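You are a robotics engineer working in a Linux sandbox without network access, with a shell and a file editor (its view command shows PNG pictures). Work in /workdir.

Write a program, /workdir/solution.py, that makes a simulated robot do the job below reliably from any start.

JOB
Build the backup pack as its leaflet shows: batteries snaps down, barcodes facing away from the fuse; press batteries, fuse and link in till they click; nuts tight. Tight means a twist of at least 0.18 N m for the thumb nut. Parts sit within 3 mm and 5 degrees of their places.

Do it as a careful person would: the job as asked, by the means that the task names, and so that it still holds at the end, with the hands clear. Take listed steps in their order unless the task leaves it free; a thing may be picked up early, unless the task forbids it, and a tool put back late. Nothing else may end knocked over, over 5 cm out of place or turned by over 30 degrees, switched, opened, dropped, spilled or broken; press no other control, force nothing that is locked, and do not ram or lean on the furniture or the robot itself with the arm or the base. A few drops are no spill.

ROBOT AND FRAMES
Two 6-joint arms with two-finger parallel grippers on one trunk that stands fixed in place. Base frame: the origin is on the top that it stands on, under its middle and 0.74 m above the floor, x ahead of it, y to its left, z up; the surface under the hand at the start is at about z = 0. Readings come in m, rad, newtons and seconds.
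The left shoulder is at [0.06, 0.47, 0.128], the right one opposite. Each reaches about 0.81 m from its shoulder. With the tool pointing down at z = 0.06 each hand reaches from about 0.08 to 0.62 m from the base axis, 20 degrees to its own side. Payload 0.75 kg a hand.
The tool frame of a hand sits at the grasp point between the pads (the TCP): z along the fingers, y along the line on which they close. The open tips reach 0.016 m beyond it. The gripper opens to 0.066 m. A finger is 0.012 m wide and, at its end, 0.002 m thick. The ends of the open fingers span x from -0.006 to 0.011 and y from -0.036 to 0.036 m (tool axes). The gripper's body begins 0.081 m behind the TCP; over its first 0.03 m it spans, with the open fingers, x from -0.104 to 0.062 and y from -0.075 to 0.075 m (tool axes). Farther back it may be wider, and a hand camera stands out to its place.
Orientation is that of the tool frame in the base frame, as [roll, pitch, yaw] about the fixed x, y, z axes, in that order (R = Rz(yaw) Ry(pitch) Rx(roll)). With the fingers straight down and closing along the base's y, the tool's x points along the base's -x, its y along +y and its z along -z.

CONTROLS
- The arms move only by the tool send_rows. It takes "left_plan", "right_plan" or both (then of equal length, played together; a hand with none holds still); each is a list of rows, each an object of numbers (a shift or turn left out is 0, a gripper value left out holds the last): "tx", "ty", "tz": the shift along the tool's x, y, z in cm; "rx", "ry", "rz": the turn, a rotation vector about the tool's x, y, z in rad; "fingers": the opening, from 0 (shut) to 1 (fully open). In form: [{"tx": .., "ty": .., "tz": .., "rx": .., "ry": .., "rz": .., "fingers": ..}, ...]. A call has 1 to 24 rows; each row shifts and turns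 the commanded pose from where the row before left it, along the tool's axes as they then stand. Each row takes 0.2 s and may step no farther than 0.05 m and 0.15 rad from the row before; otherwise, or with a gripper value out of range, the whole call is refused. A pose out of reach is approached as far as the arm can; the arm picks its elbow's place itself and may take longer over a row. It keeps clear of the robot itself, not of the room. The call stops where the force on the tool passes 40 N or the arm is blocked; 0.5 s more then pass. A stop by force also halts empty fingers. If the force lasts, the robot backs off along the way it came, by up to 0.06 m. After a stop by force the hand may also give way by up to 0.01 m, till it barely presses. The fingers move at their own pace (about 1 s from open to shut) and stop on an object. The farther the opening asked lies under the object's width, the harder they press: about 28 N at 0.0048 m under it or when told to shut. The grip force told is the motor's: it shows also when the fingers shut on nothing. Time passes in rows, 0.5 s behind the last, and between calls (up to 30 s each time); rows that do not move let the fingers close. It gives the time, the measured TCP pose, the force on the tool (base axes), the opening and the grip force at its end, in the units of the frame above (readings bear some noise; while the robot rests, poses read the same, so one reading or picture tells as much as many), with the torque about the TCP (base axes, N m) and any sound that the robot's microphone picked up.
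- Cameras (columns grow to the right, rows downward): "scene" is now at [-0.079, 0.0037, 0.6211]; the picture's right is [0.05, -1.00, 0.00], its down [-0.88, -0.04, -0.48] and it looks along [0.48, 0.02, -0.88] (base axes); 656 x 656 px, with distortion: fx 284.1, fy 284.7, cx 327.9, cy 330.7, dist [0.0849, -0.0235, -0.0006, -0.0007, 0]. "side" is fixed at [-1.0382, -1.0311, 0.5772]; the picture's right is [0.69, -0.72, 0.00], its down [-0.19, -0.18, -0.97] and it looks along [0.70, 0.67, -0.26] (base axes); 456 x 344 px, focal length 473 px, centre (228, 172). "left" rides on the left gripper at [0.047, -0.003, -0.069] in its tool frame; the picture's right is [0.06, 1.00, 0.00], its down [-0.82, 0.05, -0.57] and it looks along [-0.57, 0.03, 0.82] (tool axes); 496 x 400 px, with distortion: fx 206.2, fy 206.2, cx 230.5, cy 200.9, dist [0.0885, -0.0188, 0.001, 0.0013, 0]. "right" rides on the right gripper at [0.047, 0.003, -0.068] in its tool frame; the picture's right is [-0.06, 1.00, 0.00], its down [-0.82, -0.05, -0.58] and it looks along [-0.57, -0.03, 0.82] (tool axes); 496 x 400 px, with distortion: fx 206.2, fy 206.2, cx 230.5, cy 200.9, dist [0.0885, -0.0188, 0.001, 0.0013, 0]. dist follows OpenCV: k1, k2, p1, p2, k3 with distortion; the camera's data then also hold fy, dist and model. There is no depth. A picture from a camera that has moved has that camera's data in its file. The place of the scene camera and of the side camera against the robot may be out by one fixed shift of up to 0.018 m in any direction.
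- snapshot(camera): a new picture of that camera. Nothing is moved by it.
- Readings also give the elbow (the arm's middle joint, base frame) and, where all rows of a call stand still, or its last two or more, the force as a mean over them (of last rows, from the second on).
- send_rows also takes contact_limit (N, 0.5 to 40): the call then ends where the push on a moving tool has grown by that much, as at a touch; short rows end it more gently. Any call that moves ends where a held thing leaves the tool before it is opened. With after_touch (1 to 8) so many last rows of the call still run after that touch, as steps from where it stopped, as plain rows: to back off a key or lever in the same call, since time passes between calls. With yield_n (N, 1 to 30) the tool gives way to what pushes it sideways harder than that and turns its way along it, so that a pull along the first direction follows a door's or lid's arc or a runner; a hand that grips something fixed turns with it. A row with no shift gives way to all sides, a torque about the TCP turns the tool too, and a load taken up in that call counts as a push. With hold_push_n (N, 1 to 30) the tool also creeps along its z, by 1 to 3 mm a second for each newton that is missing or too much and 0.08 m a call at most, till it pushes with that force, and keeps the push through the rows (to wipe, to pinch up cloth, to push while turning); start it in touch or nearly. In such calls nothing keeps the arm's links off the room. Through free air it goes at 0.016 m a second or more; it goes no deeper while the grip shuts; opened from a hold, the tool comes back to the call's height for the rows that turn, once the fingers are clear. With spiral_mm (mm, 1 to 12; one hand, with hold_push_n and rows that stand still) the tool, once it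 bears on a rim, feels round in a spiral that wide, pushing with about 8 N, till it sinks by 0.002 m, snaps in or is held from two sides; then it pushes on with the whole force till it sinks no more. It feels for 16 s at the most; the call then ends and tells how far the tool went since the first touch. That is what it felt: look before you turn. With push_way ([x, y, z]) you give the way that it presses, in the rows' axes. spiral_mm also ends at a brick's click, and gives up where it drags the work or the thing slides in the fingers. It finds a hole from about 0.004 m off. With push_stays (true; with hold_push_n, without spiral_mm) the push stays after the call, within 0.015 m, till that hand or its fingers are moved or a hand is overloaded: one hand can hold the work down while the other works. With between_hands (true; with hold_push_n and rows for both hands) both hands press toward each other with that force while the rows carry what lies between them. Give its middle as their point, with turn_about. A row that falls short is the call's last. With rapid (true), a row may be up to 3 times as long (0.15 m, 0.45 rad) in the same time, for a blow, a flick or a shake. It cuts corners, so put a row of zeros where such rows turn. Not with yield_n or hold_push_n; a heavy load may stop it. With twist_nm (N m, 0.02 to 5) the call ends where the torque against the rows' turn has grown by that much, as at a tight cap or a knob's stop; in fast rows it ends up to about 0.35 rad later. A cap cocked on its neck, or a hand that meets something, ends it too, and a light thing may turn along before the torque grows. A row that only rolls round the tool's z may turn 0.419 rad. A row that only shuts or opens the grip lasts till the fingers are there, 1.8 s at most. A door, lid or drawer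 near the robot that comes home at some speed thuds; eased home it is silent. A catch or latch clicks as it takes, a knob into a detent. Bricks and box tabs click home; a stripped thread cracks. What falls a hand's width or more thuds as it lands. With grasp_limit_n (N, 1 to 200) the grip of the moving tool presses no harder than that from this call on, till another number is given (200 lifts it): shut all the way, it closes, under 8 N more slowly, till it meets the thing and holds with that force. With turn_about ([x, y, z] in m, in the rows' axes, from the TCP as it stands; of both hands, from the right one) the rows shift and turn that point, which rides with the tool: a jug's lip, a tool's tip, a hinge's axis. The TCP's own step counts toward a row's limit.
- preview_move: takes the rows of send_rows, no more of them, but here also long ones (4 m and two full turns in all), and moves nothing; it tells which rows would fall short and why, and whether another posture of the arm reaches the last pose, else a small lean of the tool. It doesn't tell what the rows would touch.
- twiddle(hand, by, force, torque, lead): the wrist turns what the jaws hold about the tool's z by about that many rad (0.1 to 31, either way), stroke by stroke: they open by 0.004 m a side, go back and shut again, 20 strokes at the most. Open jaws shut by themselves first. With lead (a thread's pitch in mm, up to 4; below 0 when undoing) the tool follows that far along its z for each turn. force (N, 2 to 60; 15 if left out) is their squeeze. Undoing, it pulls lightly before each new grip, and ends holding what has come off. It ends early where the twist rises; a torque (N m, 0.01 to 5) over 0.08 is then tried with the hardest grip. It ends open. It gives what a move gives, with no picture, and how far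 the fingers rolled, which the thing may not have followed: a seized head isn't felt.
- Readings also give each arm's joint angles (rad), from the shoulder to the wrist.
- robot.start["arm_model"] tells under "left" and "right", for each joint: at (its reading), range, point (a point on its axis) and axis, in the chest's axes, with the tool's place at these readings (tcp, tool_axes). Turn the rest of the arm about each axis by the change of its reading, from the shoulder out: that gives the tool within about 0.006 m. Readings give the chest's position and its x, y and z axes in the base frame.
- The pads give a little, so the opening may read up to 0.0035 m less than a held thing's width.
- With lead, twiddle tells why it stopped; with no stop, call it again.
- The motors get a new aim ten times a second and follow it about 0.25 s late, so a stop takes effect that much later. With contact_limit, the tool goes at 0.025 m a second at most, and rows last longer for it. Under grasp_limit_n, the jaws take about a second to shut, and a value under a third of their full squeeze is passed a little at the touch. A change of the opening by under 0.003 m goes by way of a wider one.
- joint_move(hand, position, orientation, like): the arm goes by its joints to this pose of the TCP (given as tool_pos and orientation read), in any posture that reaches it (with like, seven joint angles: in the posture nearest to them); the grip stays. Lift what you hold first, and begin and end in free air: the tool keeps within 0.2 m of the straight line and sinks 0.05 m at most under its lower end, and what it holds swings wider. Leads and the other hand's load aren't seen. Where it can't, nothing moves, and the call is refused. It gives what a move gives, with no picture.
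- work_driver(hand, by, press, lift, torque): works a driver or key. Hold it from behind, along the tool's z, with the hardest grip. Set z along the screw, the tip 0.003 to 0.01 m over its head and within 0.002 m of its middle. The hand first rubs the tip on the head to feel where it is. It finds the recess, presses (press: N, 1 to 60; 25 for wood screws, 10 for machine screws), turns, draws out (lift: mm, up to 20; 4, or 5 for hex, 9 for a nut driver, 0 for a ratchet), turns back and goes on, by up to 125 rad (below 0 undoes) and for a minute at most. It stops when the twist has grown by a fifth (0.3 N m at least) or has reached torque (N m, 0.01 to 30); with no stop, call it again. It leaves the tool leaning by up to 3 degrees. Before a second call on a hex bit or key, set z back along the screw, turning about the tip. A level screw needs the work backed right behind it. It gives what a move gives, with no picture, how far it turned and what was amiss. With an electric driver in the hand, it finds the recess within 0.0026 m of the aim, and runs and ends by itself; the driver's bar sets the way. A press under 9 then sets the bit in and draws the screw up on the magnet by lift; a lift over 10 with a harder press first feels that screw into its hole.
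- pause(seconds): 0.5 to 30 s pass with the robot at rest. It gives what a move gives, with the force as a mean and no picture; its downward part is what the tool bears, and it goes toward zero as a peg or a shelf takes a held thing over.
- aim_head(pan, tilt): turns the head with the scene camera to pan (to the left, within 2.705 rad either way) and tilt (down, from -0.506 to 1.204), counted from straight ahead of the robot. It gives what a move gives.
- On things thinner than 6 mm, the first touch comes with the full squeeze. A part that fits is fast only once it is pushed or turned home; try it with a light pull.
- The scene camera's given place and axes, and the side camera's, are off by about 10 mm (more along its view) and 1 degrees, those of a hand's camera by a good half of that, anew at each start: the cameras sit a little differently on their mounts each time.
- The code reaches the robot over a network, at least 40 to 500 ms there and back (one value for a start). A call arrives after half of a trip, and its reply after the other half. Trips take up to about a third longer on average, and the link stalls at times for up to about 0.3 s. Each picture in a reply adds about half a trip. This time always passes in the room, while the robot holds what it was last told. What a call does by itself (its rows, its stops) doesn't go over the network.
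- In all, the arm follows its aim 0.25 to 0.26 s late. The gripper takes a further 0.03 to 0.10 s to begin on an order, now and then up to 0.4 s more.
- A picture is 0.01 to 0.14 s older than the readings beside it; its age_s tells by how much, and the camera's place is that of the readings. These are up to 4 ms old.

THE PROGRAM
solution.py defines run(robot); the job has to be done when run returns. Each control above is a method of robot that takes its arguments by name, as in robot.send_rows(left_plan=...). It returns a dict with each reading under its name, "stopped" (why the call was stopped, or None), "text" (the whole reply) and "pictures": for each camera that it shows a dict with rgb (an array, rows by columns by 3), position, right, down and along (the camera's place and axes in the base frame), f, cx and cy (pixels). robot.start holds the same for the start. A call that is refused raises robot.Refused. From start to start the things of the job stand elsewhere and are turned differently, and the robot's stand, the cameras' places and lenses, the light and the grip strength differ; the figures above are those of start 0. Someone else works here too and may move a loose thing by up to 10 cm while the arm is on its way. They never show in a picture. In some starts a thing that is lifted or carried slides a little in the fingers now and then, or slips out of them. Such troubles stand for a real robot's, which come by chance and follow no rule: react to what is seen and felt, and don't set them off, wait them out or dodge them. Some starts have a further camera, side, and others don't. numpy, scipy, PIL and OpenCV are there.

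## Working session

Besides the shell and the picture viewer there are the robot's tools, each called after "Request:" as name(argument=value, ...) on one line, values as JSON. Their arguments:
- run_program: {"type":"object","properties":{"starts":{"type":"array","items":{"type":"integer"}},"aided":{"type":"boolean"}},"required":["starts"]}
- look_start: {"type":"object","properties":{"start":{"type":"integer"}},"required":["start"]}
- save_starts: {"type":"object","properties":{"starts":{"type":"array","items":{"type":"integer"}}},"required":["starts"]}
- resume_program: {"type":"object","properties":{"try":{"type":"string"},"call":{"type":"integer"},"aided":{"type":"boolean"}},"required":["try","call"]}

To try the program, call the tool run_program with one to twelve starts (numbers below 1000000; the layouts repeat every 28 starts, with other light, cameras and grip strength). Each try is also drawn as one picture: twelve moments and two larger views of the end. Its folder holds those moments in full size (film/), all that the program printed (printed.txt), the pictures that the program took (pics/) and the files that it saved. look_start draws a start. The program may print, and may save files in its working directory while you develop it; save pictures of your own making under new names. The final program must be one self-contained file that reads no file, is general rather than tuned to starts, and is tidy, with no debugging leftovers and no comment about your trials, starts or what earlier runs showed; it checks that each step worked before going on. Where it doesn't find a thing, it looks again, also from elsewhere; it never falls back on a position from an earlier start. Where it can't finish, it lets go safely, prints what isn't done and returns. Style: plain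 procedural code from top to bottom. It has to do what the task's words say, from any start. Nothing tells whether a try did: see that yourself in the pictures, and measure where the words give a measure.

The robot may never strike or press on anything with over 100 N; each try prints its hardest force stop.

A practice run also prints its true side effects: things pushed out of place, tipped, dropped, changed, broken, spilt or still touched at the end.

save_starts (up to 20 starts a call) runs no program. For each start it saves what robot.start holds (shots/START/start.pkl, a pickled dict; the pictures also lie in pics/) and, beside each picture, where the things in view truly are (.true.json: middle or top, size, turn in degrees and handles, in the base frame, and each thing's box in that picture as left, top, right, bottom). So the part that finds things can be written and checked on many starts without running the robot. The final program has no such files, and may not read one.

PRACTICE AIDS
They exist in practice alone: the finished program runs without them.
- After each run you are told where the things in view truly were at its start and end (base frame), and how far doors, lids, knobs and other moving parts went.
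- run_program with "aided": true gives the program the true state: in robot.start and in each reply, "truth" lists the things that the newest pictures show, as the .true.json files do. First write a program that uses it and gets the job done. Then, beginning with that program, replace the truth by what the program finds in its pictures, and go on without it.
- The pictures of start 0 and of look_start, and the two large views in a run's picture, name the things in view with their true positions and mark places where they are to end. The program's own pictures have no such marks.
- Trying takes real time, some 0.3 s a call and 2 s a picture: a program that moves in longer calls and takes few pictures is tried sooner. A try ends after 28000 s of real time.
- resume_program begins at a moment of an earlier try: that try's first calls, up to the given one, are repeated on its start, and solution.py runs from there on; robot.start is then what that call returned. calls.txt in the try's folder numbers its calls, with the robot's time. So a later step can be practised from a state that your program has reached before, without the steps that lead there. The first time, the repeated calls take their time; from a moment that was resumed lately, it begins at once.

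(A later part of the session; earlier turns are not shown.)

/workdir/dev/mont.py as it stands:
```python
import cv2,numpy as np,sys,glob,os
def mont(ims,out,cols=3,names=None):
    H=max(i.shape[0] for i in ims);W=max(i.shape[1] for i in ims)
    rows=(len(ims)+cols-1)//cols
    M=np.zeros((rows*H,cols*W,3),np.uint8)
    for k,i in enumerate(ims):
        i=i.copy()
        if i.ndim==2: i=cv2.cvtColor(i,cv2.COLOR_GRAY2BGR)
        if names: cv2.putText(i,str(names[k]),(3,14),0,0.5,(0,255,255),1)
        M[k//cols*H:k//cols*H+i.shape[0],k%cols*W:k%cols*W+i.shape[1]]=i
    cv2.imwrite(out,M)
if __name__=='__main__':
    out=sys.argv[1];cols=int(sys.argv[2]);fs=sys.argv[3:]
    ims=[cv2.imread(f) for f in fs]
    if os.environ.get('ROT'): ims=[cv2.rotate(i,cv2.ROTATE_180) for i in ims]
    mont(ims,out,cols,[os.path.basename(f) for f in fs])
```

View /workdir/tmp/a.png

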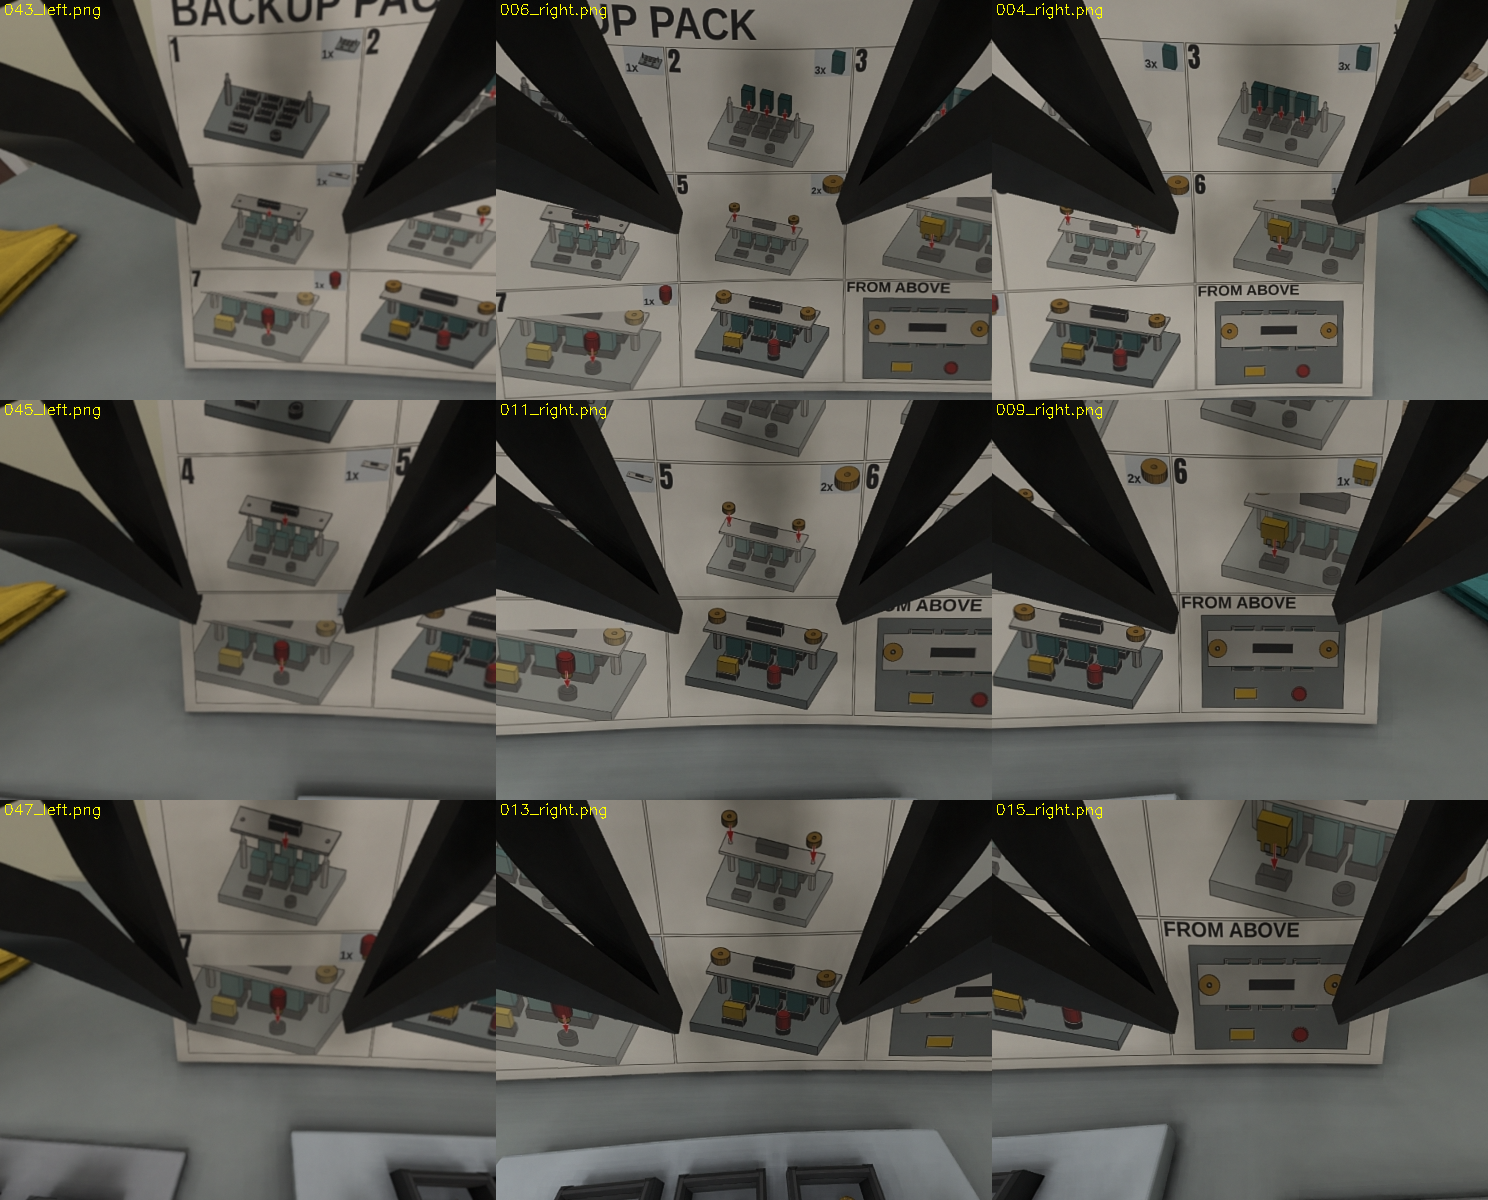

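View /workdir/tmp/b.png

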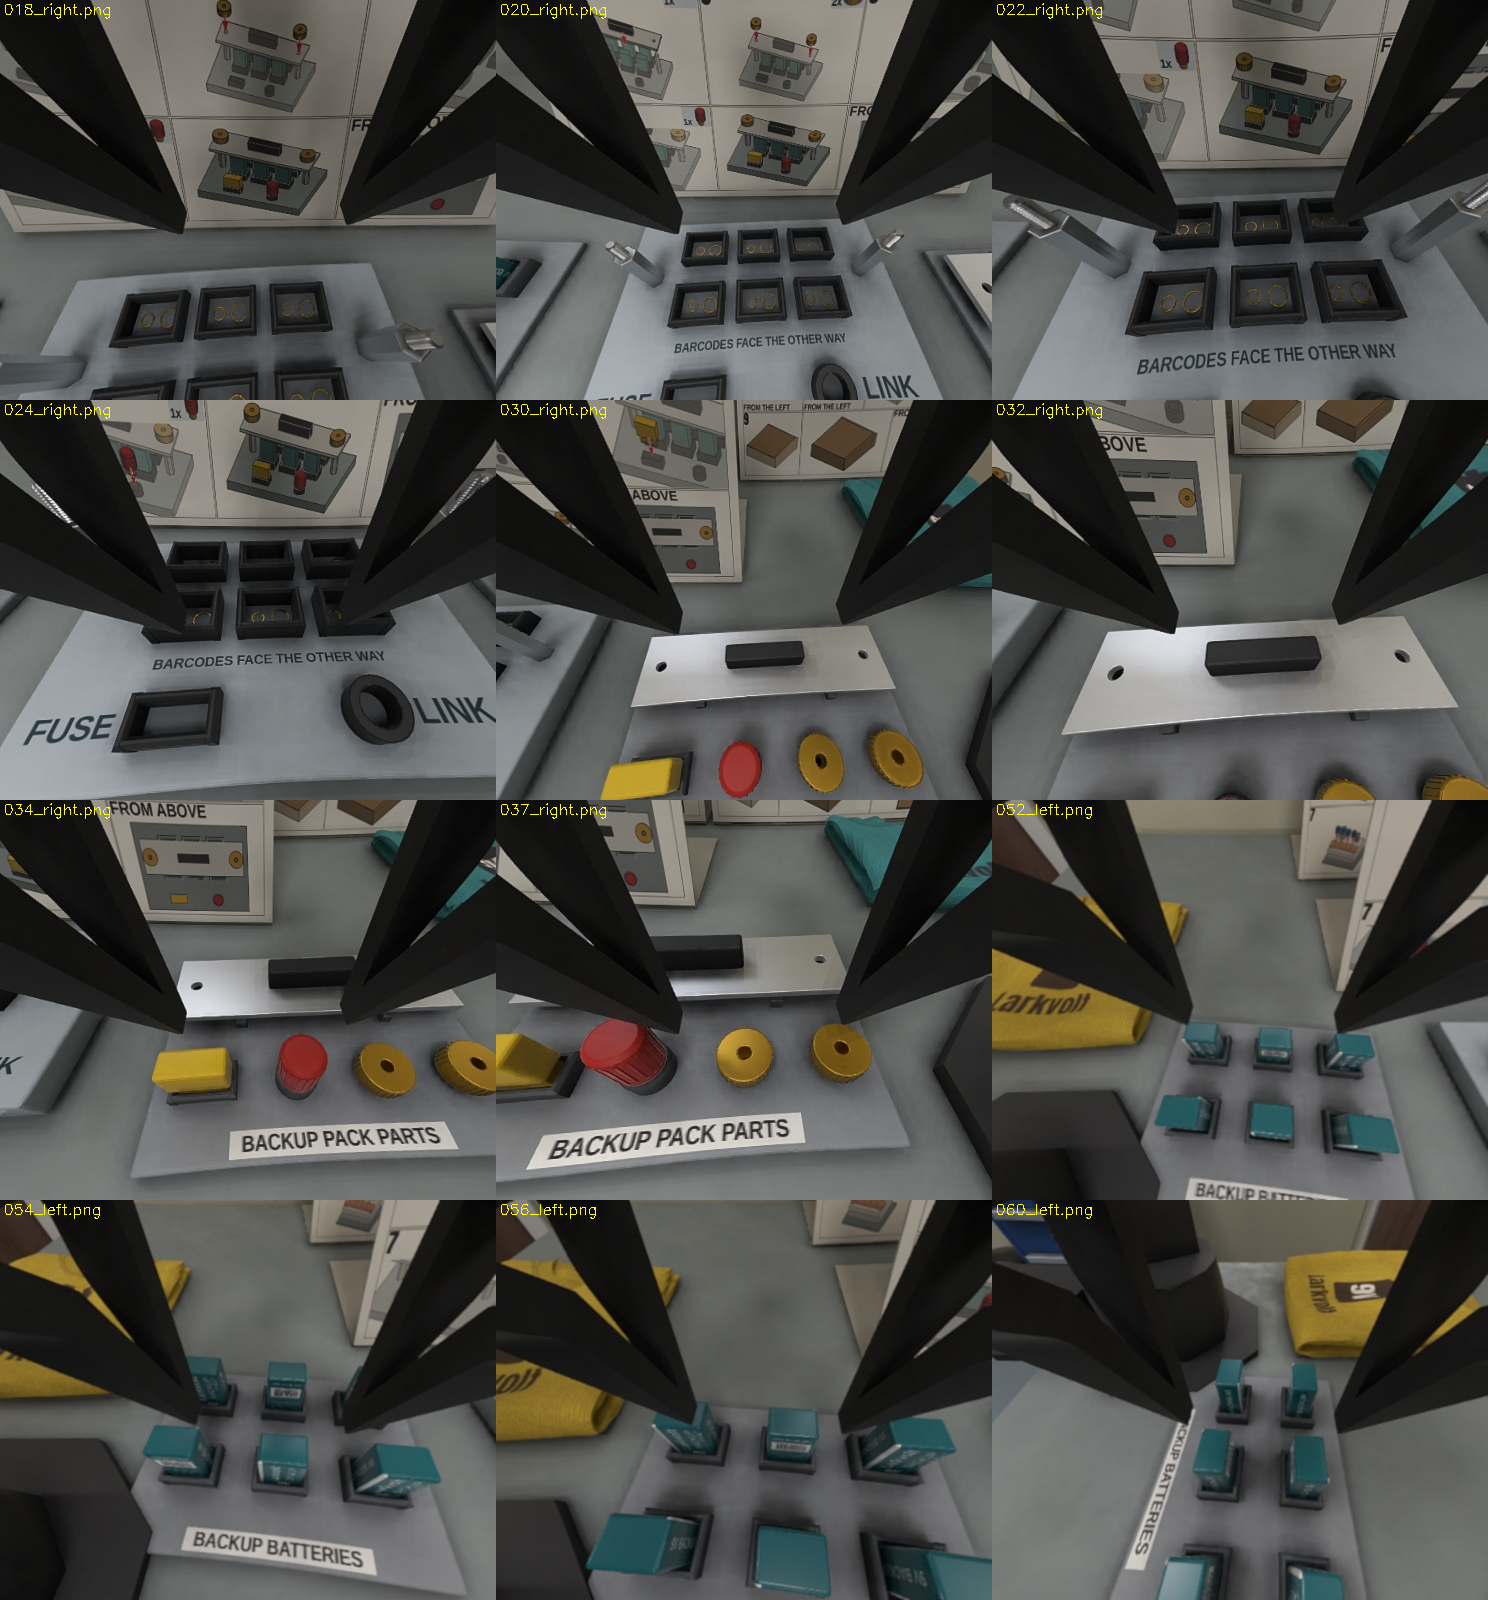

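```bash
cd /workdir; cat > dev/zoom.py <<'EOF'
import cv2,numpy as np,sys
sys.path.insert(0,'/workdir/dev')
from mont import mont
# zoom.py out cols scale file:x0,y0,x1,y1 ... (coordinates in the picture turned by 180 if file ends with !)
out=sys.argv[1];cols=int(sys.argv[2]);s=float(sys.argv[3]);ims=[]
for a in sys.argv[4:]:
    f,b=a.split(':');x0,y0,x1,y1=map(int,b.split(','))
    rot=f.endswith('@')
    i=cv2.imread(f.rstrip('@'))
    if rot:i=cv2.rotate(i,cv2.ROTATE_180)
    i=cv2.resize(i[y0:y1,x0:x1],None,fx=s,fy=s,interpolation=cv2.INTER_CUBIC)
    i=(255*(i/255.)**0.7).astype(np.uint8)
    ims.append(i)
mont(ims,out,cols)
EOF
cd runs/004_start0/pics; python3 /workdir/dev/zoom.py /workdir/tmp/a.png 2 4 006_right.png@:170,40,370,180 004_right.png@:190,40,390,180 013_right.png@:170,110,370,260 015_right.png@:170,0,370,150  022_right.png@:120,180,320,340 022_right.png@:0,170,200,330
```

```text
(no output)
```

View /workdir/tmp/a.png

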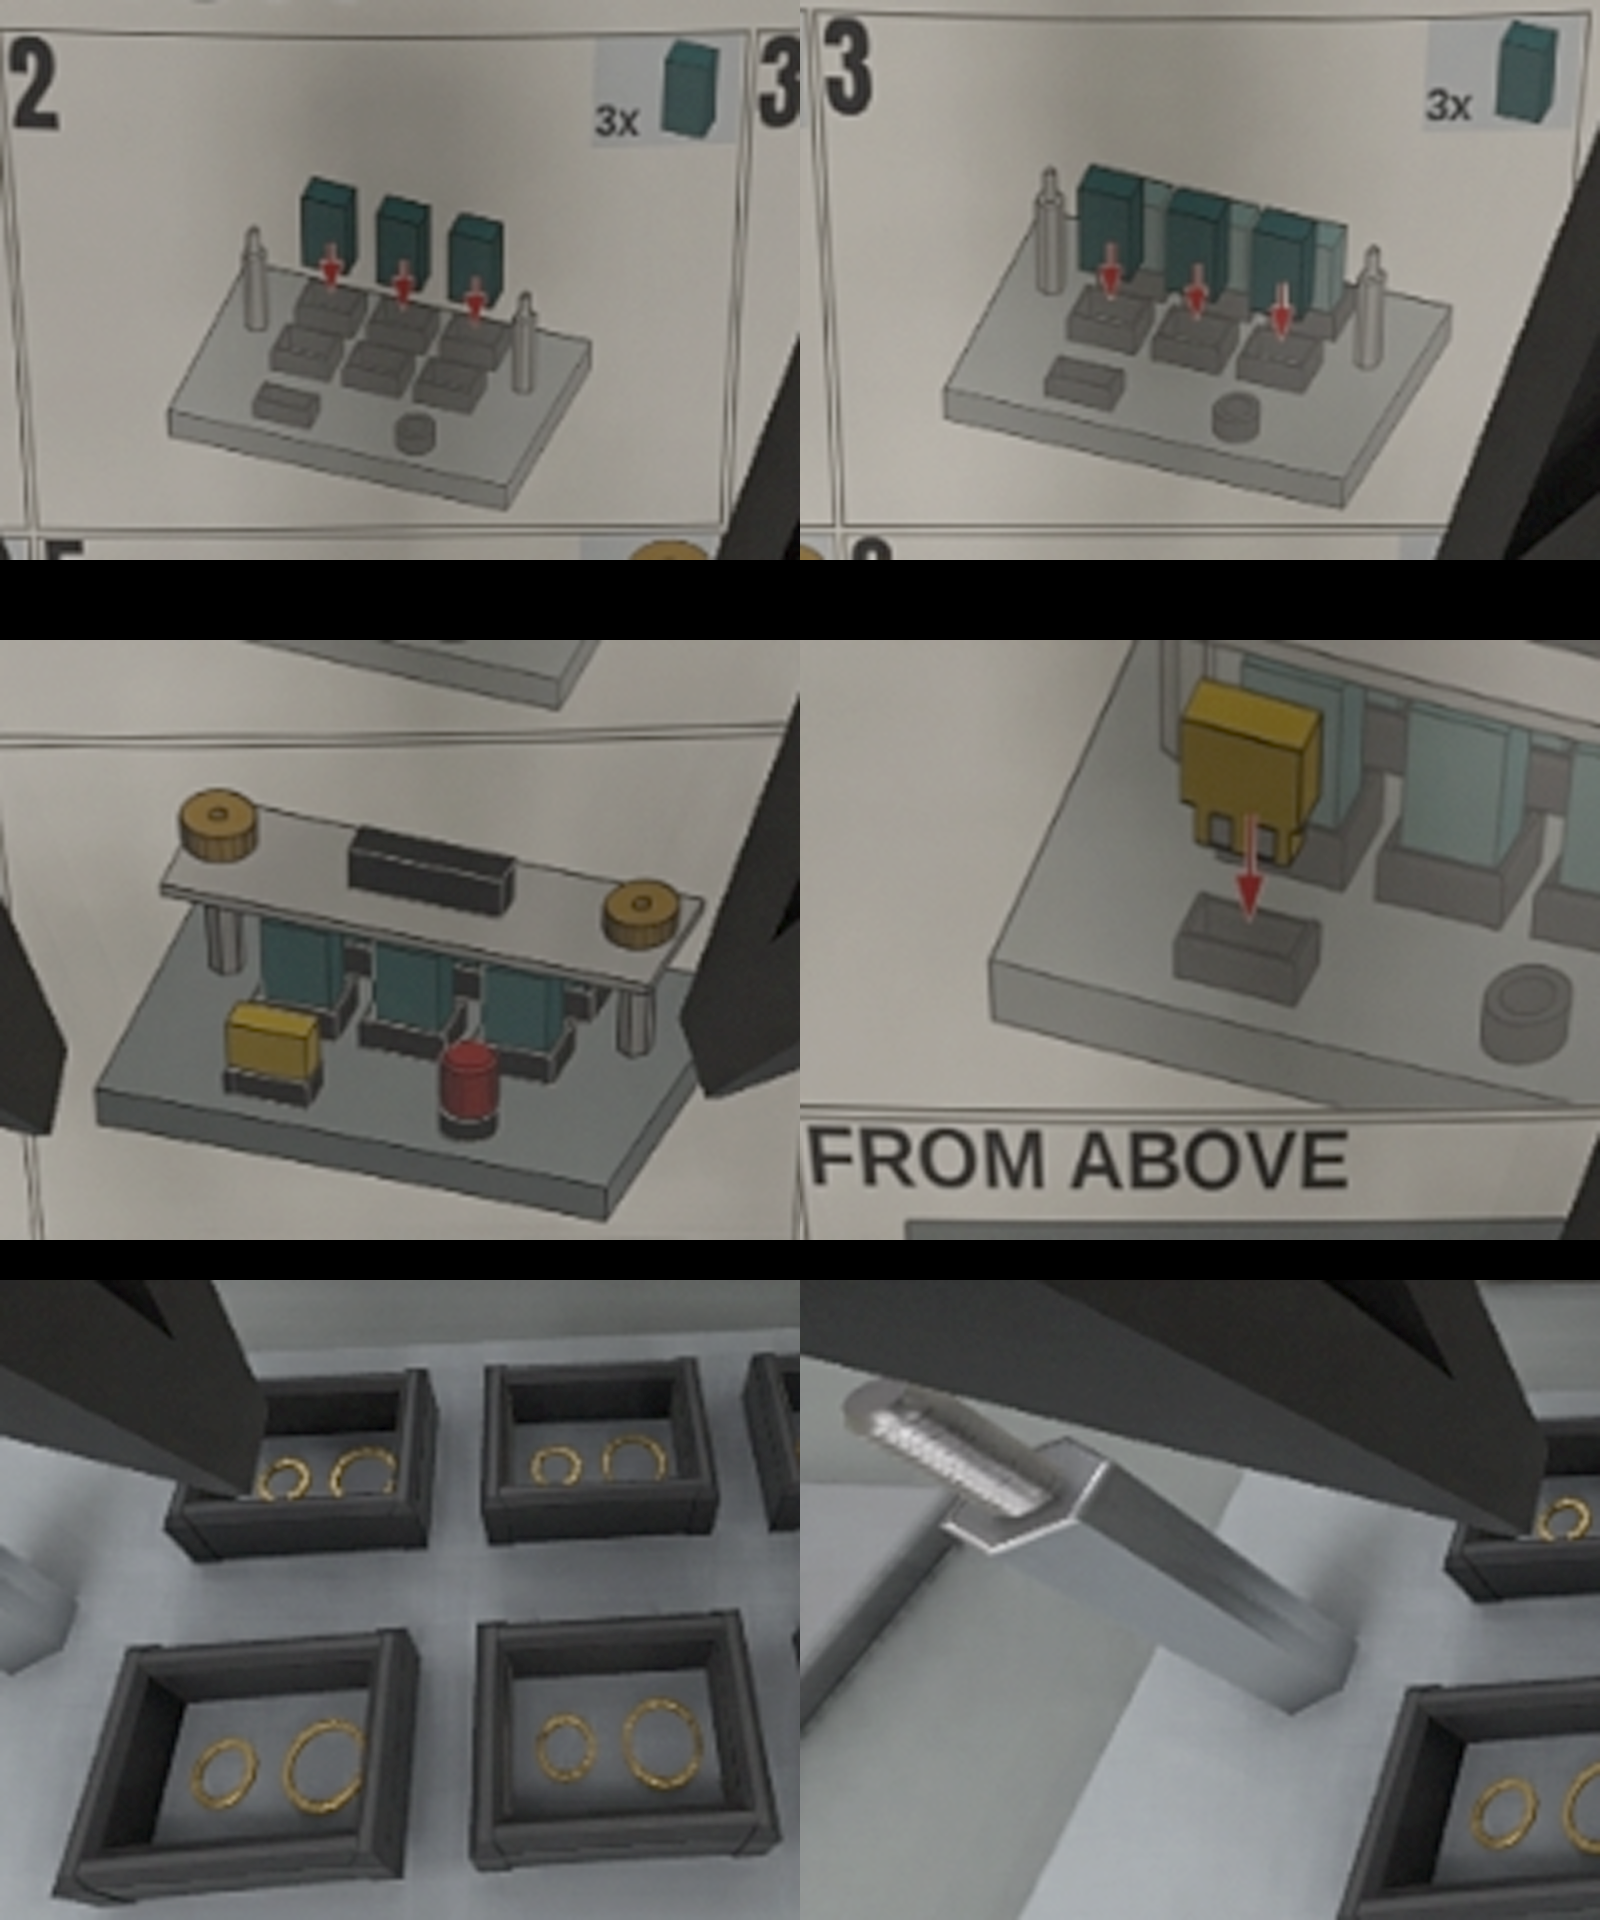

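```bash
cd /workdir; cat > dev/kin0.py <<'EOF'
import pickle,numpy as np
from scipy.spatial.transform import Rotation as Rot
from scipy.optimize import least_squares
D=[]
for i in range(28):
    s=pickle.load(open(f'shots/{i}/start.pkl','rb'))
    for h in('left','right'):
        m=s['arm_model'][h]; D.append((h,np.array(m['at']),np.array(m['tcp'])+[0,0,0.1281],np.array(m['tool_axes']).T))
    if i<6: print(s['chest position'],s['chest axes'],s['arm_model']['left']['point'][1],s['left_tool_pos'],s['right_tool_pos'],s['head pan, tilt'],[ (c,p['f'],p['cx'],p['cy'],p['rgb'].shape,p.get('dist')) for c,p in s['pictures'].items() if c!='side'])
L=pickle.load(open('runs/004_start0/log.pkl','rb'))
for h,r,s in L[:-1]:
    D.append((h,np.array(r[h+'_joint angles']),np.array(r[h+'_tool_pos']),Rot.from_euler('xyz',r[h+'_orientation']).as_matrix()))
def R(a,t): return Rot.from_euler(a,t).as_matrix()
def fk(h,q,P):
    s=1 if h=='right' else -1
    M=R('z',s*q[0])@R('y',q[1]); p=np.array([0.06,-s*0.47,P[0]])+M@[P[1],0,P[2]]
    M=M@R('y',q[3]+P[5]); p=p+M@[P[3],0,0]
    M=M@R('x',s*q[4])@R('y',q[5]+P[6]); p=p+M@[P[4],0,0]
    M=M@R('x',s*q[6])@R('y',np.pi/2)
    return p,M
def res(P):
    o=[]
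    for h,q,p,M in D:
        a,b=fk(h,q,P); o+=list((a-p)*1000)+list(Rot.from_matrix(b@M.T).as_rotvec()*300)
    return np.array(o)
r=least_squares(res,[0.128,0.06,0.3,0.3,0.2,-np.pi/2,0]); print(r.x,np.abs(r.fun).max(),r.fun.reshape(-1,6).std(0))
for h,r,s in L[:-1:3]:
    p=np.array(r[h+'_tool_pos']);M=Rot.from_euler('xyz',r[h+'_orientation']).as_matrix();c=s['pictures'][h]
    print(h,np.round(M.T@(c['position']-p),4),np.round(M.T@np.array([c['right'],c['down'],c['along']]).T,3).ravel())
for i in range(8):
  s=pickle.load(open(f'shots/{i}/start.pkl','rb'))
  for h in ('left','right'):
    r=s;p=np.array(r[h+'_tool_pos']);M=Rot.from_euler('xyz',r[h+'_orientation']).as_matrix();c=s['pictures'][h]
    print(i,h,np.round(M.T@(c['position']-p),4),np.round(M.T@np.array([c['right'],c['down'],c['along']]).T,3).ravel())
EOF
python3 dev/kin0.py
```

```text
[-0.0, -0.0, 0.1281] [[1.0, 0.0004, 0.0], [-0.0004, 1.0, 0.0], [0.0, 0.0, 1.0]] [0.06, 0.47, 0.0] [0.4016, 0.388, 0.2472] [0.2872, 0.0024, 0.215] [0.045, 1.07] [('scene', 284.1, 327.9, 330.7, (656, 656, 3), array([ 0.0849, -0.0235, -0.0006, -0.0007,  0.    ])), ('right', 206.2, 230.5, 200.9, (400, 496, 3), array([ 0.0885, -0.0188,  0.001 ,  0.0013,  0.    ])), ('left', 206.2, 230.5, 200.9, (400, 496, 3), array([ 0.0885, -0.0188,  0.001 ,  0.0013,  0.    ]))]
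[0.0001, -0.0001, 0.128] [[1.0, 0.0004, 0.0], [-0.0004, 1.0, 0.0], [0.0, 0.0, 1.0]] [0.06, 0.47, 0.0] [0.3533, 0.3468, 0.3018] [0.3453, -0.0618, 0.2155] [0.003, 1.201] [('scene', 271.2, 327.9, 330.7, (656, 656, 3), array([ 0.0849, -0.0235, -0.0006, -0.0007,  0.    ])), ('right', 206.2, 230.5, 200.9, (400, 496, 3), array([ 0.0885, -0.0188,  0.001 ,  0.0013,  0.    ])), ('left', 206.2, 230.5, 200.9, (400, 496, 3), array([ 0.0885, -0.0188,  0.001 ,  0.0013,  0.    ]))]
[-0.0001, -0.0002, 0.128] [[1.0, 0.0, 0.0], [0.0, 1.0, 0.0], [0.0, 0.0, 1.0]] [0.06, 0.47, 0.0] [0.3833, 0.3824, 0.2645] [0.2864, -0.0159, 0.2152] [0.01, 1.105] [('scene', 288.4, 327.9, 330.7, (656, 656, 3), array([ 0.0849, -0.0235, -0.0006, -0.0007,  0.    ])), ('right', 206.2, 230.5, 200.9, (400, 496, 3), array([ 0.0885, -0.0188,  0.001 ,  0.0013,  0.    ])), ('left', 206.2, 230.5, 200.9, (400, 496, 3), array([ 0.0885, -0.0188,  0.001 ,  0.0013,  0.    ]))]
[0.0002, 0.0, 0.1279] [[1.0, 0.0, 0.0], [0.0, 1.0, 0.0], [0.0, 0.0, 1.0]] [0.06, 0.47, 0.0] [0.3098, 0.2814, 0.2907] [0.2862, -0.0186, 0.2157] [0.04, 1.157] [('scene', 291.6, 327.9, 330.7, (656, 656, 3), array([ 0.0849, -0.0235, -0.0006, -0.0007,  0.    ])), ('right', 206.2, 230.5, 200.9, (400, 496, 3), array([ 0.0885, -0.0188,  0.001 ,  0.0013,  0.    ])), ('left', 206.2, 230.5, 200.9, (400, 496, 3), array([ 0.0885, -0.0188,  0.001 ,  0.0013,  0.    ]))]
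[0.0001, -0.0001, 0.128] [[1.0, 0.0, 0.0], [0.0, 1.0, 0.0], [0.0, 0.0, 1.0]] [0.06, 0.47, 0.0] [0.3118, 0.2799, 0.3068] [0.2875, -0.0092, 0.2147] [0.035, 1.201] [('scene', 297.9, 327.9, 330.7, (656, 656, 3), array([ 0.0849, -0.0235, -0.0006, -0.0007,  0.    ])), ('right', 206.2, 230.5, 200.9, (400, 496, 3), array([ 0.0885, -0.0188,  0.001 ,  0.0013,  0.    ])), ('left', 206.2, 230.5, 200.9, (400, 496, 3), array([ 0.0885, -0.0188,  0.001 ,  0.0013,  0.    ]))]
[0.0001, -0.0001, 0.1278] [[1.0, 0.0, 0.0], [0.0, 1.0, 0.0], [0.0, 0.0, 1.0]] [0.06, 0.47, 0.0] [0.425, 0.3452, 0.2172] [0.3514, -0.0299, 0.2173] [0.012, 1.182] [('scene', 275.5, 327.9, 330.7, (656, 656, 3), array([ 0.0849, -0.0235, -0.0006, -0.0007,  0.    ])), ('right', 206.2, 230.5, 200.9, (400, 496, 3), array([ 0.0885, -0.0188,  0.001 ,  0.0013,  0.    ])), ('left', 206.2, 230.5, 200.9, (400, 496, 3), array([ 0.0885, -0.0188,  0.001 ,  0.0013,  0.    ]))]
[ 1.27707598e-01  5.95085402e-02  3.00026783e-01  3.00011652e-01
  1.99520682e-01 -1.57130189e+00  4.23507081e-05] 0.7256081323764226 [0.14166943 0.14270142 0.14986023 0.20014729 0.13970129 0.25731286]
right [ 0.0469  0.0028 -0.0678] [-0.058 -0.817 -0.574  0.998 -0.048 -0.033 -0.    -0.575  0.818]
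right [ 0.047   0.0025 -0.0677] [-0.058 -0.817 -0.573  0.998 -0.048 -0.032 -0.001 -0.574  0.819]
right [ 0.0468  0.0026 -0.0682] [-0.058 -0.817 -0.574  0.998 -0.048 -0.032 -0.001 -0.574  0.819]
right [ 0.0461  0.0031 -0.0679] [-0.058 -0.817 -0.574  0.998 -0.048 -0.033 -0.    -0.574  0.818]
right [ 0.0468  0.0029 -0.0682] [-0.059 -0.817 -0.574  0.998 -0.048 -0.033 -0.    -0.575  0.818]
right [ 0.0464  0.0023 -0.0682] [-0.058 -0.817 -0.574  0.998 -0.048 -0.032 -0.001 -0.575  0.819]
left [ 0.0472 -0.0033 -0.0684] [ 0.06  -0.816 -0.574  0.998  0.049  0.035 -0.    -0.576  0.818]
left [ 0.0472 -0.0029 -0.0686] [ 0.062 -0.817 -0.573  0.998  0.051  0.035  0.    -0.574  0.818]
left [ 0.0474 -0.0029 -0.0688] [ 0.062 -0.816 -0.575  0.998  0.05   0.036 -0.001 -0.576  0.818]
0 left [ 0.0469 -0.0028 -0.0685] [ 0.061 -0.817 -0.573  0.998  0.05   0.036 -0.001 -0.574  0.819]
0 right [ 0.0463  0.0032 -0.0681] [-0.059 -0.817 -0.574  0.998 -0.049 -0.033 -0.001 -0.575  0.818]
1 left [ 0.0469 -0.0028 -0.0688] [ 0.058 -0.817 -0.573  0.998  0.047  0.034 -0.001 -0.574  0.819]
1 right [ 0.0464  0.003  -0.068 ] [-0.06  -0.817 -0.573  0.998 -0.05  -0.033 -0.002 -0.574  0.819]
2 left [ 0.047  -0.003  -0.0684] [ 0.063 -0.817 -0.573  0.998  0.051  0.038 -0.002 -0.574  0.819]
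2 right [ 0.0467  0.0021 -0.0679] [-0.057 -0.818 -0.573  0.998 -0.048 -0.031 -0.002 -0.574  0.819]
3 left [ 0.0472 -0.0027 -0.0687] [ 0.061 -0.816 -0.575  0.998  0.05   0.035  0.001 -0.576  0.817]
3 right [ 0.0473  0.0022 -0.0677] [-0.058 -0.815 -0.576  0.998 -0.047 -0.034  0.    -0.577  0.817]
4 left [ 0.0473 -0.0029 -0.0684] [ 0.061 -0.817 -0.574  0.998  0.051  0.033  0.002 -0.575  0.818]
4 right [ 0.0466  0.0029 -0.0682] [-0.058 -0.816 -0.574  0.998 -0.047 -0.034  0.001 -0.575  0.818]
5 left [ 0.047  -0.0026 -0.0687] [ 0.06  -0.816 -0.574  0.998  0.05   0.033  0.001 -0.575  0.818]
5 right [ 0.0469  0.0022 -0.0682] [-0.06  -0.816 -0.574  0.998 -0.049 -0.035  0.001 -0.575  0.818]
6 left [ 0.047  -0.003  -0.0686] [ 0.06  -0.816 -0.575  0.998  0.05   0.034  0.001 -0.576  0.817]
6 right [ 0.0468  0.0034 -0.068 ] [-0.059 -0.817 -0.574  0.998 -0.048 -0.035  0.    -0.575  0.818]
7 left [ 0.047  -0.0026 -0.0686] [ 0.06  -0.817 -0.573  0.998  0.049  0.034  0.    -0.574  0.819]
7 right [ 0.0467  0.0035 -0.068 ] [-0.059 -0.817 -0.573  0.998 -0.048 -0.034  0.    -0.575  0.818]
```

```bash
cd /workdir; ROT=1 python3 dev/mont.py tmp/a.png 4 shots/{1,2,3,4,5,6}/pics/000_{left,right}.png
```

```text
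(no output)
```

View /workdir/tmp/a.png

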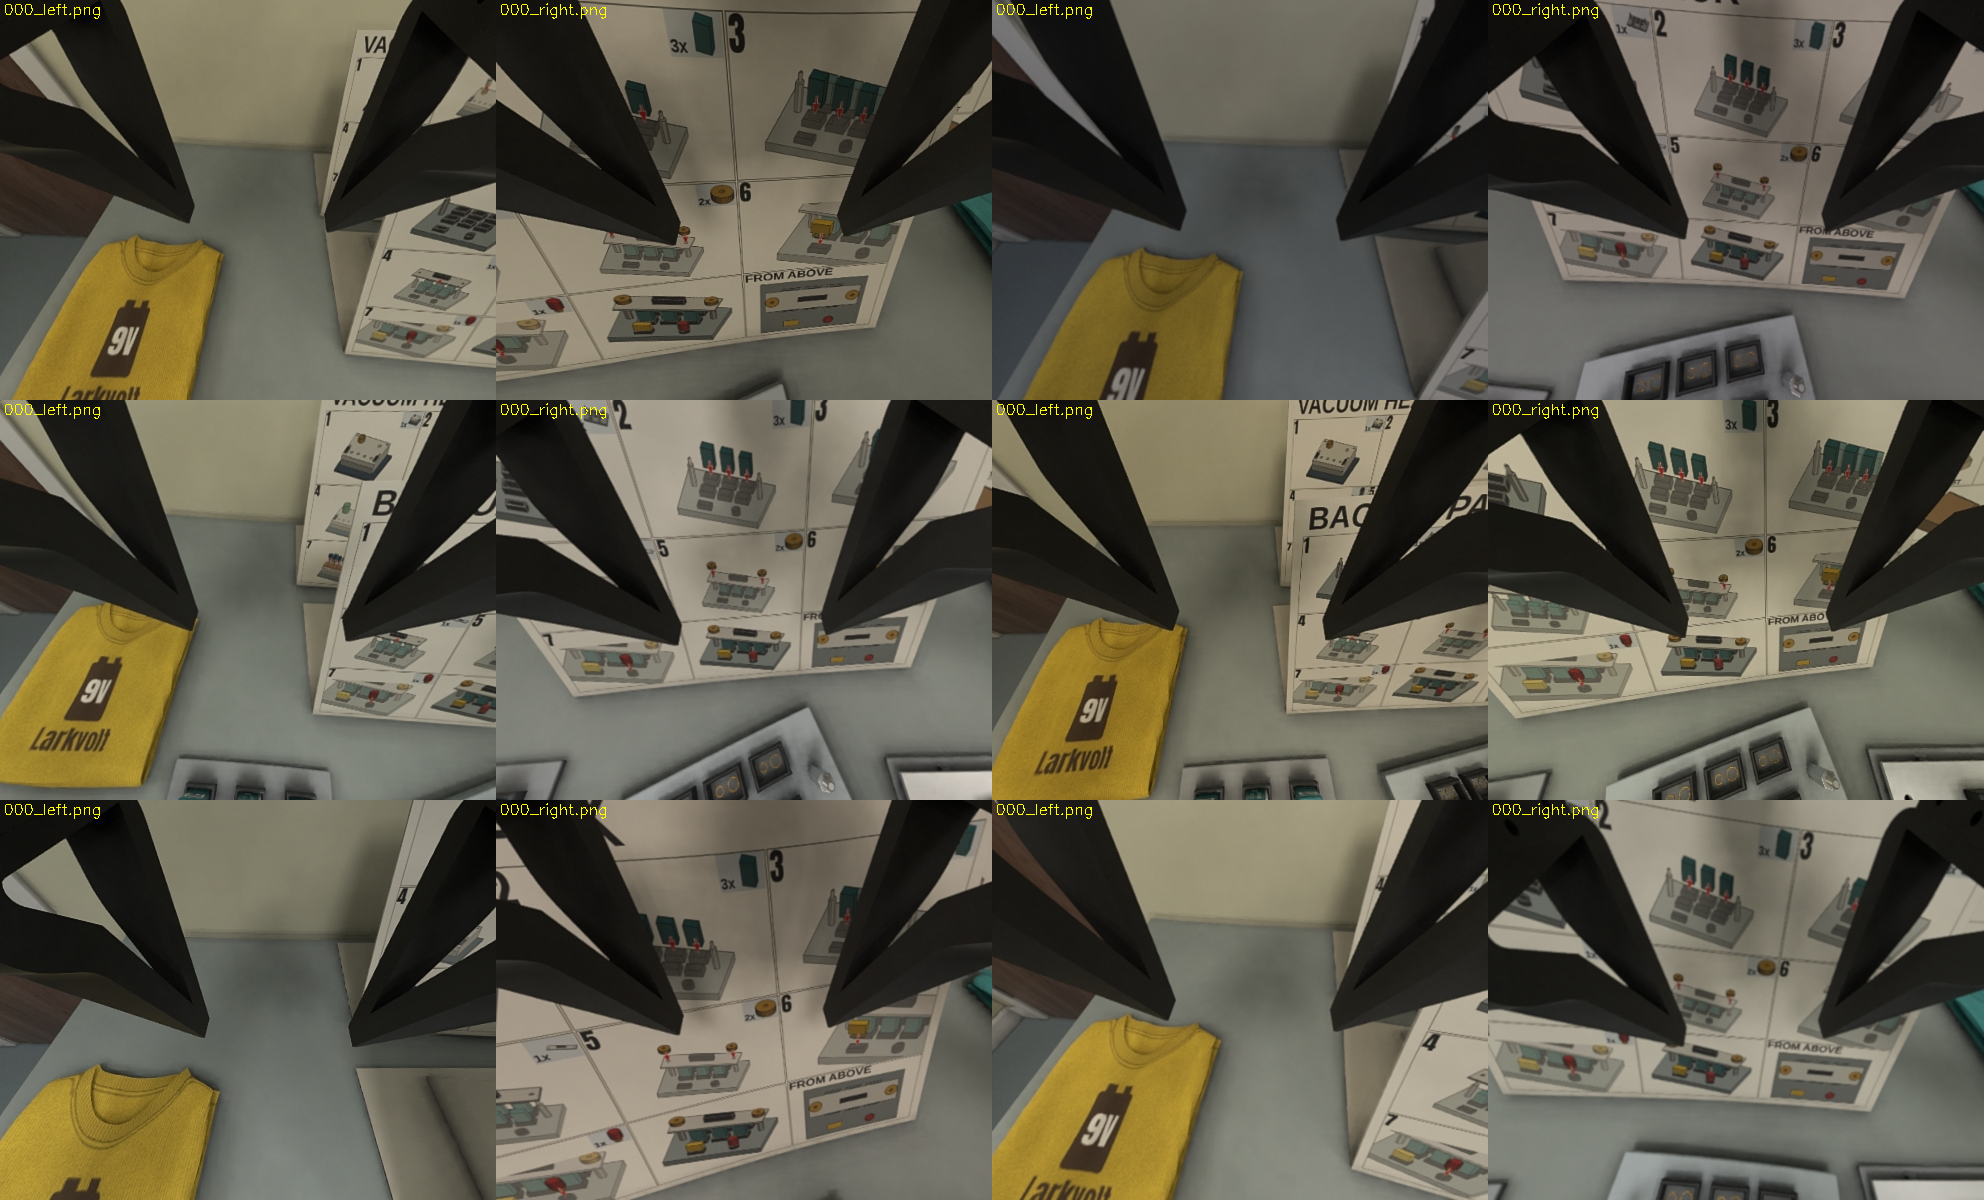

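```bash
cd /workdir; df -h . | tail -1; cat > dev/rec.py <<'EOF'


# ---- development only: record every call ----
import pickle as _pk
class _Rec:
    def __init__(s, robot):
        s._r = robot; s.start = robot.start; s.Refused = robot.Refused; s.log = [('start', {}, s._pack(robot.start))]
    def _pack(s, r):
        r = dict(r); pics = {}
        for c, p in r.get('pictures', {}).items():
            p = dict(p); p['png'] = cv2.imencode('.png', p.pop('rgb'), [cv2.IMWRITE_PNG_COMPRESSION, 1])[1]; pics[c] = p
        r['pictures'] = pics
        return r
    def note(s, kind, **kw):
        s.log.append(('note', dict(kw, kind=kind), {}))
    def __getattr__(s, n):
        def f(**kw):
            r = getattr(s._r, n)(**kw); s.log.append((n, kw, s._pack(r))); return r
        return f
_run = run
REC = None
def run(robot):
    global REC
    REC = _Rec(robot)
    try:
        _run(REC)
    finally:
        _pk.dump(REC.log, open('log.pkl', 'wb'))
EOF
cat > dev/x2.py <<'EOF'
import numpy as np, cv2
from scipy.spatial.transform import Rotation as Rot
def pose(r,h):
    return np.array(r[h+'_tool_pos']), Rot.from_euler('xyz',r[h+'_orientation']).as_matrix()
DOWN=np.diag([-1.,1,-1])
def Rz(a): return Rot.from_euler('z',a).as_matrix()
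def Ry(a): return Rot.from_euler('y',a).as_matrix()
def Rx(a): return Rot.from_euler('x',a).as_matrix()
def rows(p0,R0,p1,R1,step=0.03,rs=0.12,f=None):
    rv=Rot.from_matrix(R0.T@R1).as_rotvec()
    n=int(max(1,np.ceil(np.linalg.norm(p1-p0)/step),np.ceil(np.linalg.norm(rv)/rs)))
    out=[];R=R0
    for i in range(n):
        d=R.T@(p1-p0)/n*100
        row=dict(tx=d[0],ty=d[1],tz=d[2],rx=rv[0]/n,ry=rv[1]/n,rz=rv[2]/n)
        if f is not None: row['fingers']=f
        out.append({k:float(v) for k,v in row.items()}); R=R@Rot.from_rotvec(rv/n).as_matrix()
    return out
def run(robot):
    r=robot.start
    T={t['name']:t for t in r['truth']} if isinstance(r['truth'],list) else {t['name']:t for t in r['truth']['things']}
    cmd={h:pose(r,h) for h in('left','right')}
    def go(h,p,R,tag=None):
        p=np.array(p,float)
        rr=rows(*cmd[h],p,R)
        for i in range(0,len(rr),24):
            r=robot.send_rows(**{h+'_plan':rr[i:i+24]})
        cmd[h]=(p,R)
        q,Q=pose(r,h)
        if 'out of reach' in r['text'] or r['stopped']: cmd[h]=(q,Q); print('OUT',p,r['stopped'],[l for l in r['text'].split('\n') if 'reach' in l])
        robot.note('cmd',h=h,p=p,R=R,tag=tag)
        if tag: robot.snapshot(camera=h)
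        return r
    def fingers(h):
        for f in (1,0.75,0.5,0.25,0,1):
            robot.send_rows(**{h+'_plan':[dict(fingers=f)]}); robot.note('cmd',h=h,p=cmd[h][0],R=cmd[h][1],tag='fingers'); robot.snapshot(camera=h)
    b=np.array(T['backup pack base']['centre']);b[2]=0
    go('right',[0.27,-0.25,0.2],DOWN)
    robot.snapshot(camera='scene')
    go('left',[0.28,0.33,0.2],DOWN)
    go('left',[0.30,0.30,0.08],DOWN); fingers('left')
    for p,R in [([0.2,0.29,0.13],DOWN),([0.15,0.29,0.12],DOWN),([0.12,0.29,0.09],DOWN),([0.16,0.24,0.1],Rz(0.7)@DOWN),([0.16,0.3,0.09],Rz(1.5)@DOWN),([0.15,0.29,0.11],DOWN),([0.16,0.3,0.1],Rz(-1.5)@DOWN),([0.17,0.29,0.1],Rz(-2.4)@DOWN),([0.19,0.29,0.1],Rz(-3.1)@DOWN),([0.14,0.35,0.085],Rz(-3.1)@DOWN),([0.16,0.29,0.1],Rz(-1.6)@DOWN),([0.16,0.25,0.13],DOWN)]:
        go('left',p,R,'bat')
    for d,R in [([0,0.05,0.14],DOWN),([0,0,0.15],DOWN),([0.01,0,0.11],Ry(0.3)@DOWN),([0.01,0.04,0.11],Rz(-0.8)@DOWN),([0.0,0.02,0.11],Rz(-1.5)@DOWN),([-0.01,0.0,0.11],Rz(0.6)@DOWN),([-0.01,0,0.11],DOWN),([-0.01,0,0.075],DOWN),([0.03,0,0.075],DOWN),([0.02,0,0.11],DOWN)]:
        go('left',b+d,R,'base')
    p=b+[0.02,0,0.11]
    for ax in range(3):
        for s in [1]*6+[-1]*12+[1]*6:
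            p=p.copy();p[ax]+=s*0.0015; go('left',p,DOWN,'step' if len(robot.log)%2==0 else None)
    go('left',b+[0.02,0.1,0.15],DOWN)
    go('left',[0.28,0.33,0.2],DOWN)
    go('right',[0.28,-0.28,0.08],DOWN); fingers('right')
    c=np.array(T['link plug']['centre']);c[2]=0
    for d,R in [([0.05,-0.02,0.15],DOWN),([0.02,-0.02,0.11],DOWN),([0.06,-0.02,0.08],DOWN),([0.0,0.04,0.08],DOWN),([0,-0.06,0.07],DOWN),([0.02,-0.02,0.09],Rz(0.8)@DOWN),([0.03,0.0,0.09],Rz(1.5)@DOWN),([0.03,0.0,0.1],Rz(-0.8)@DOWN),([0.03,-0.02,0.1],Rz(-1.5)@DOWN),([0.05,-0.02,0.11],Ry(0.3)@DOWN)]:
        go('right',c+d,R,'clamp')
    go('right',c+[0.05,0.05,0.15],DOWN)
    for d,R in [([0,-0.05,0.14],DOWN),([0,0,0.15],DOWN),([0.01,0,0.11],Ry(0.3)@DOWN),([0.01,-0.04,0.11],Rz(0.8)@DOWN),([0.0,-0.02,0.11],Rz(1.5)@DOWN),([-0.01,0,0.11],DOWN),([-0.04,0.03,0.07],DOWN),([-0.04,-0.03,0.07],DOWN),([0.02,0,0.08],DOWN),([0.02,0,0.13],DOWN)]:
        go('right',b+d,R,'base')
    go('right',[0.27,-0.25,0.2],DOWN)
EOF
cat dev/x2.py dev/rec.py > solution.py
```

```text
/dev/vda        252G  1.5G   80G   2% /
```

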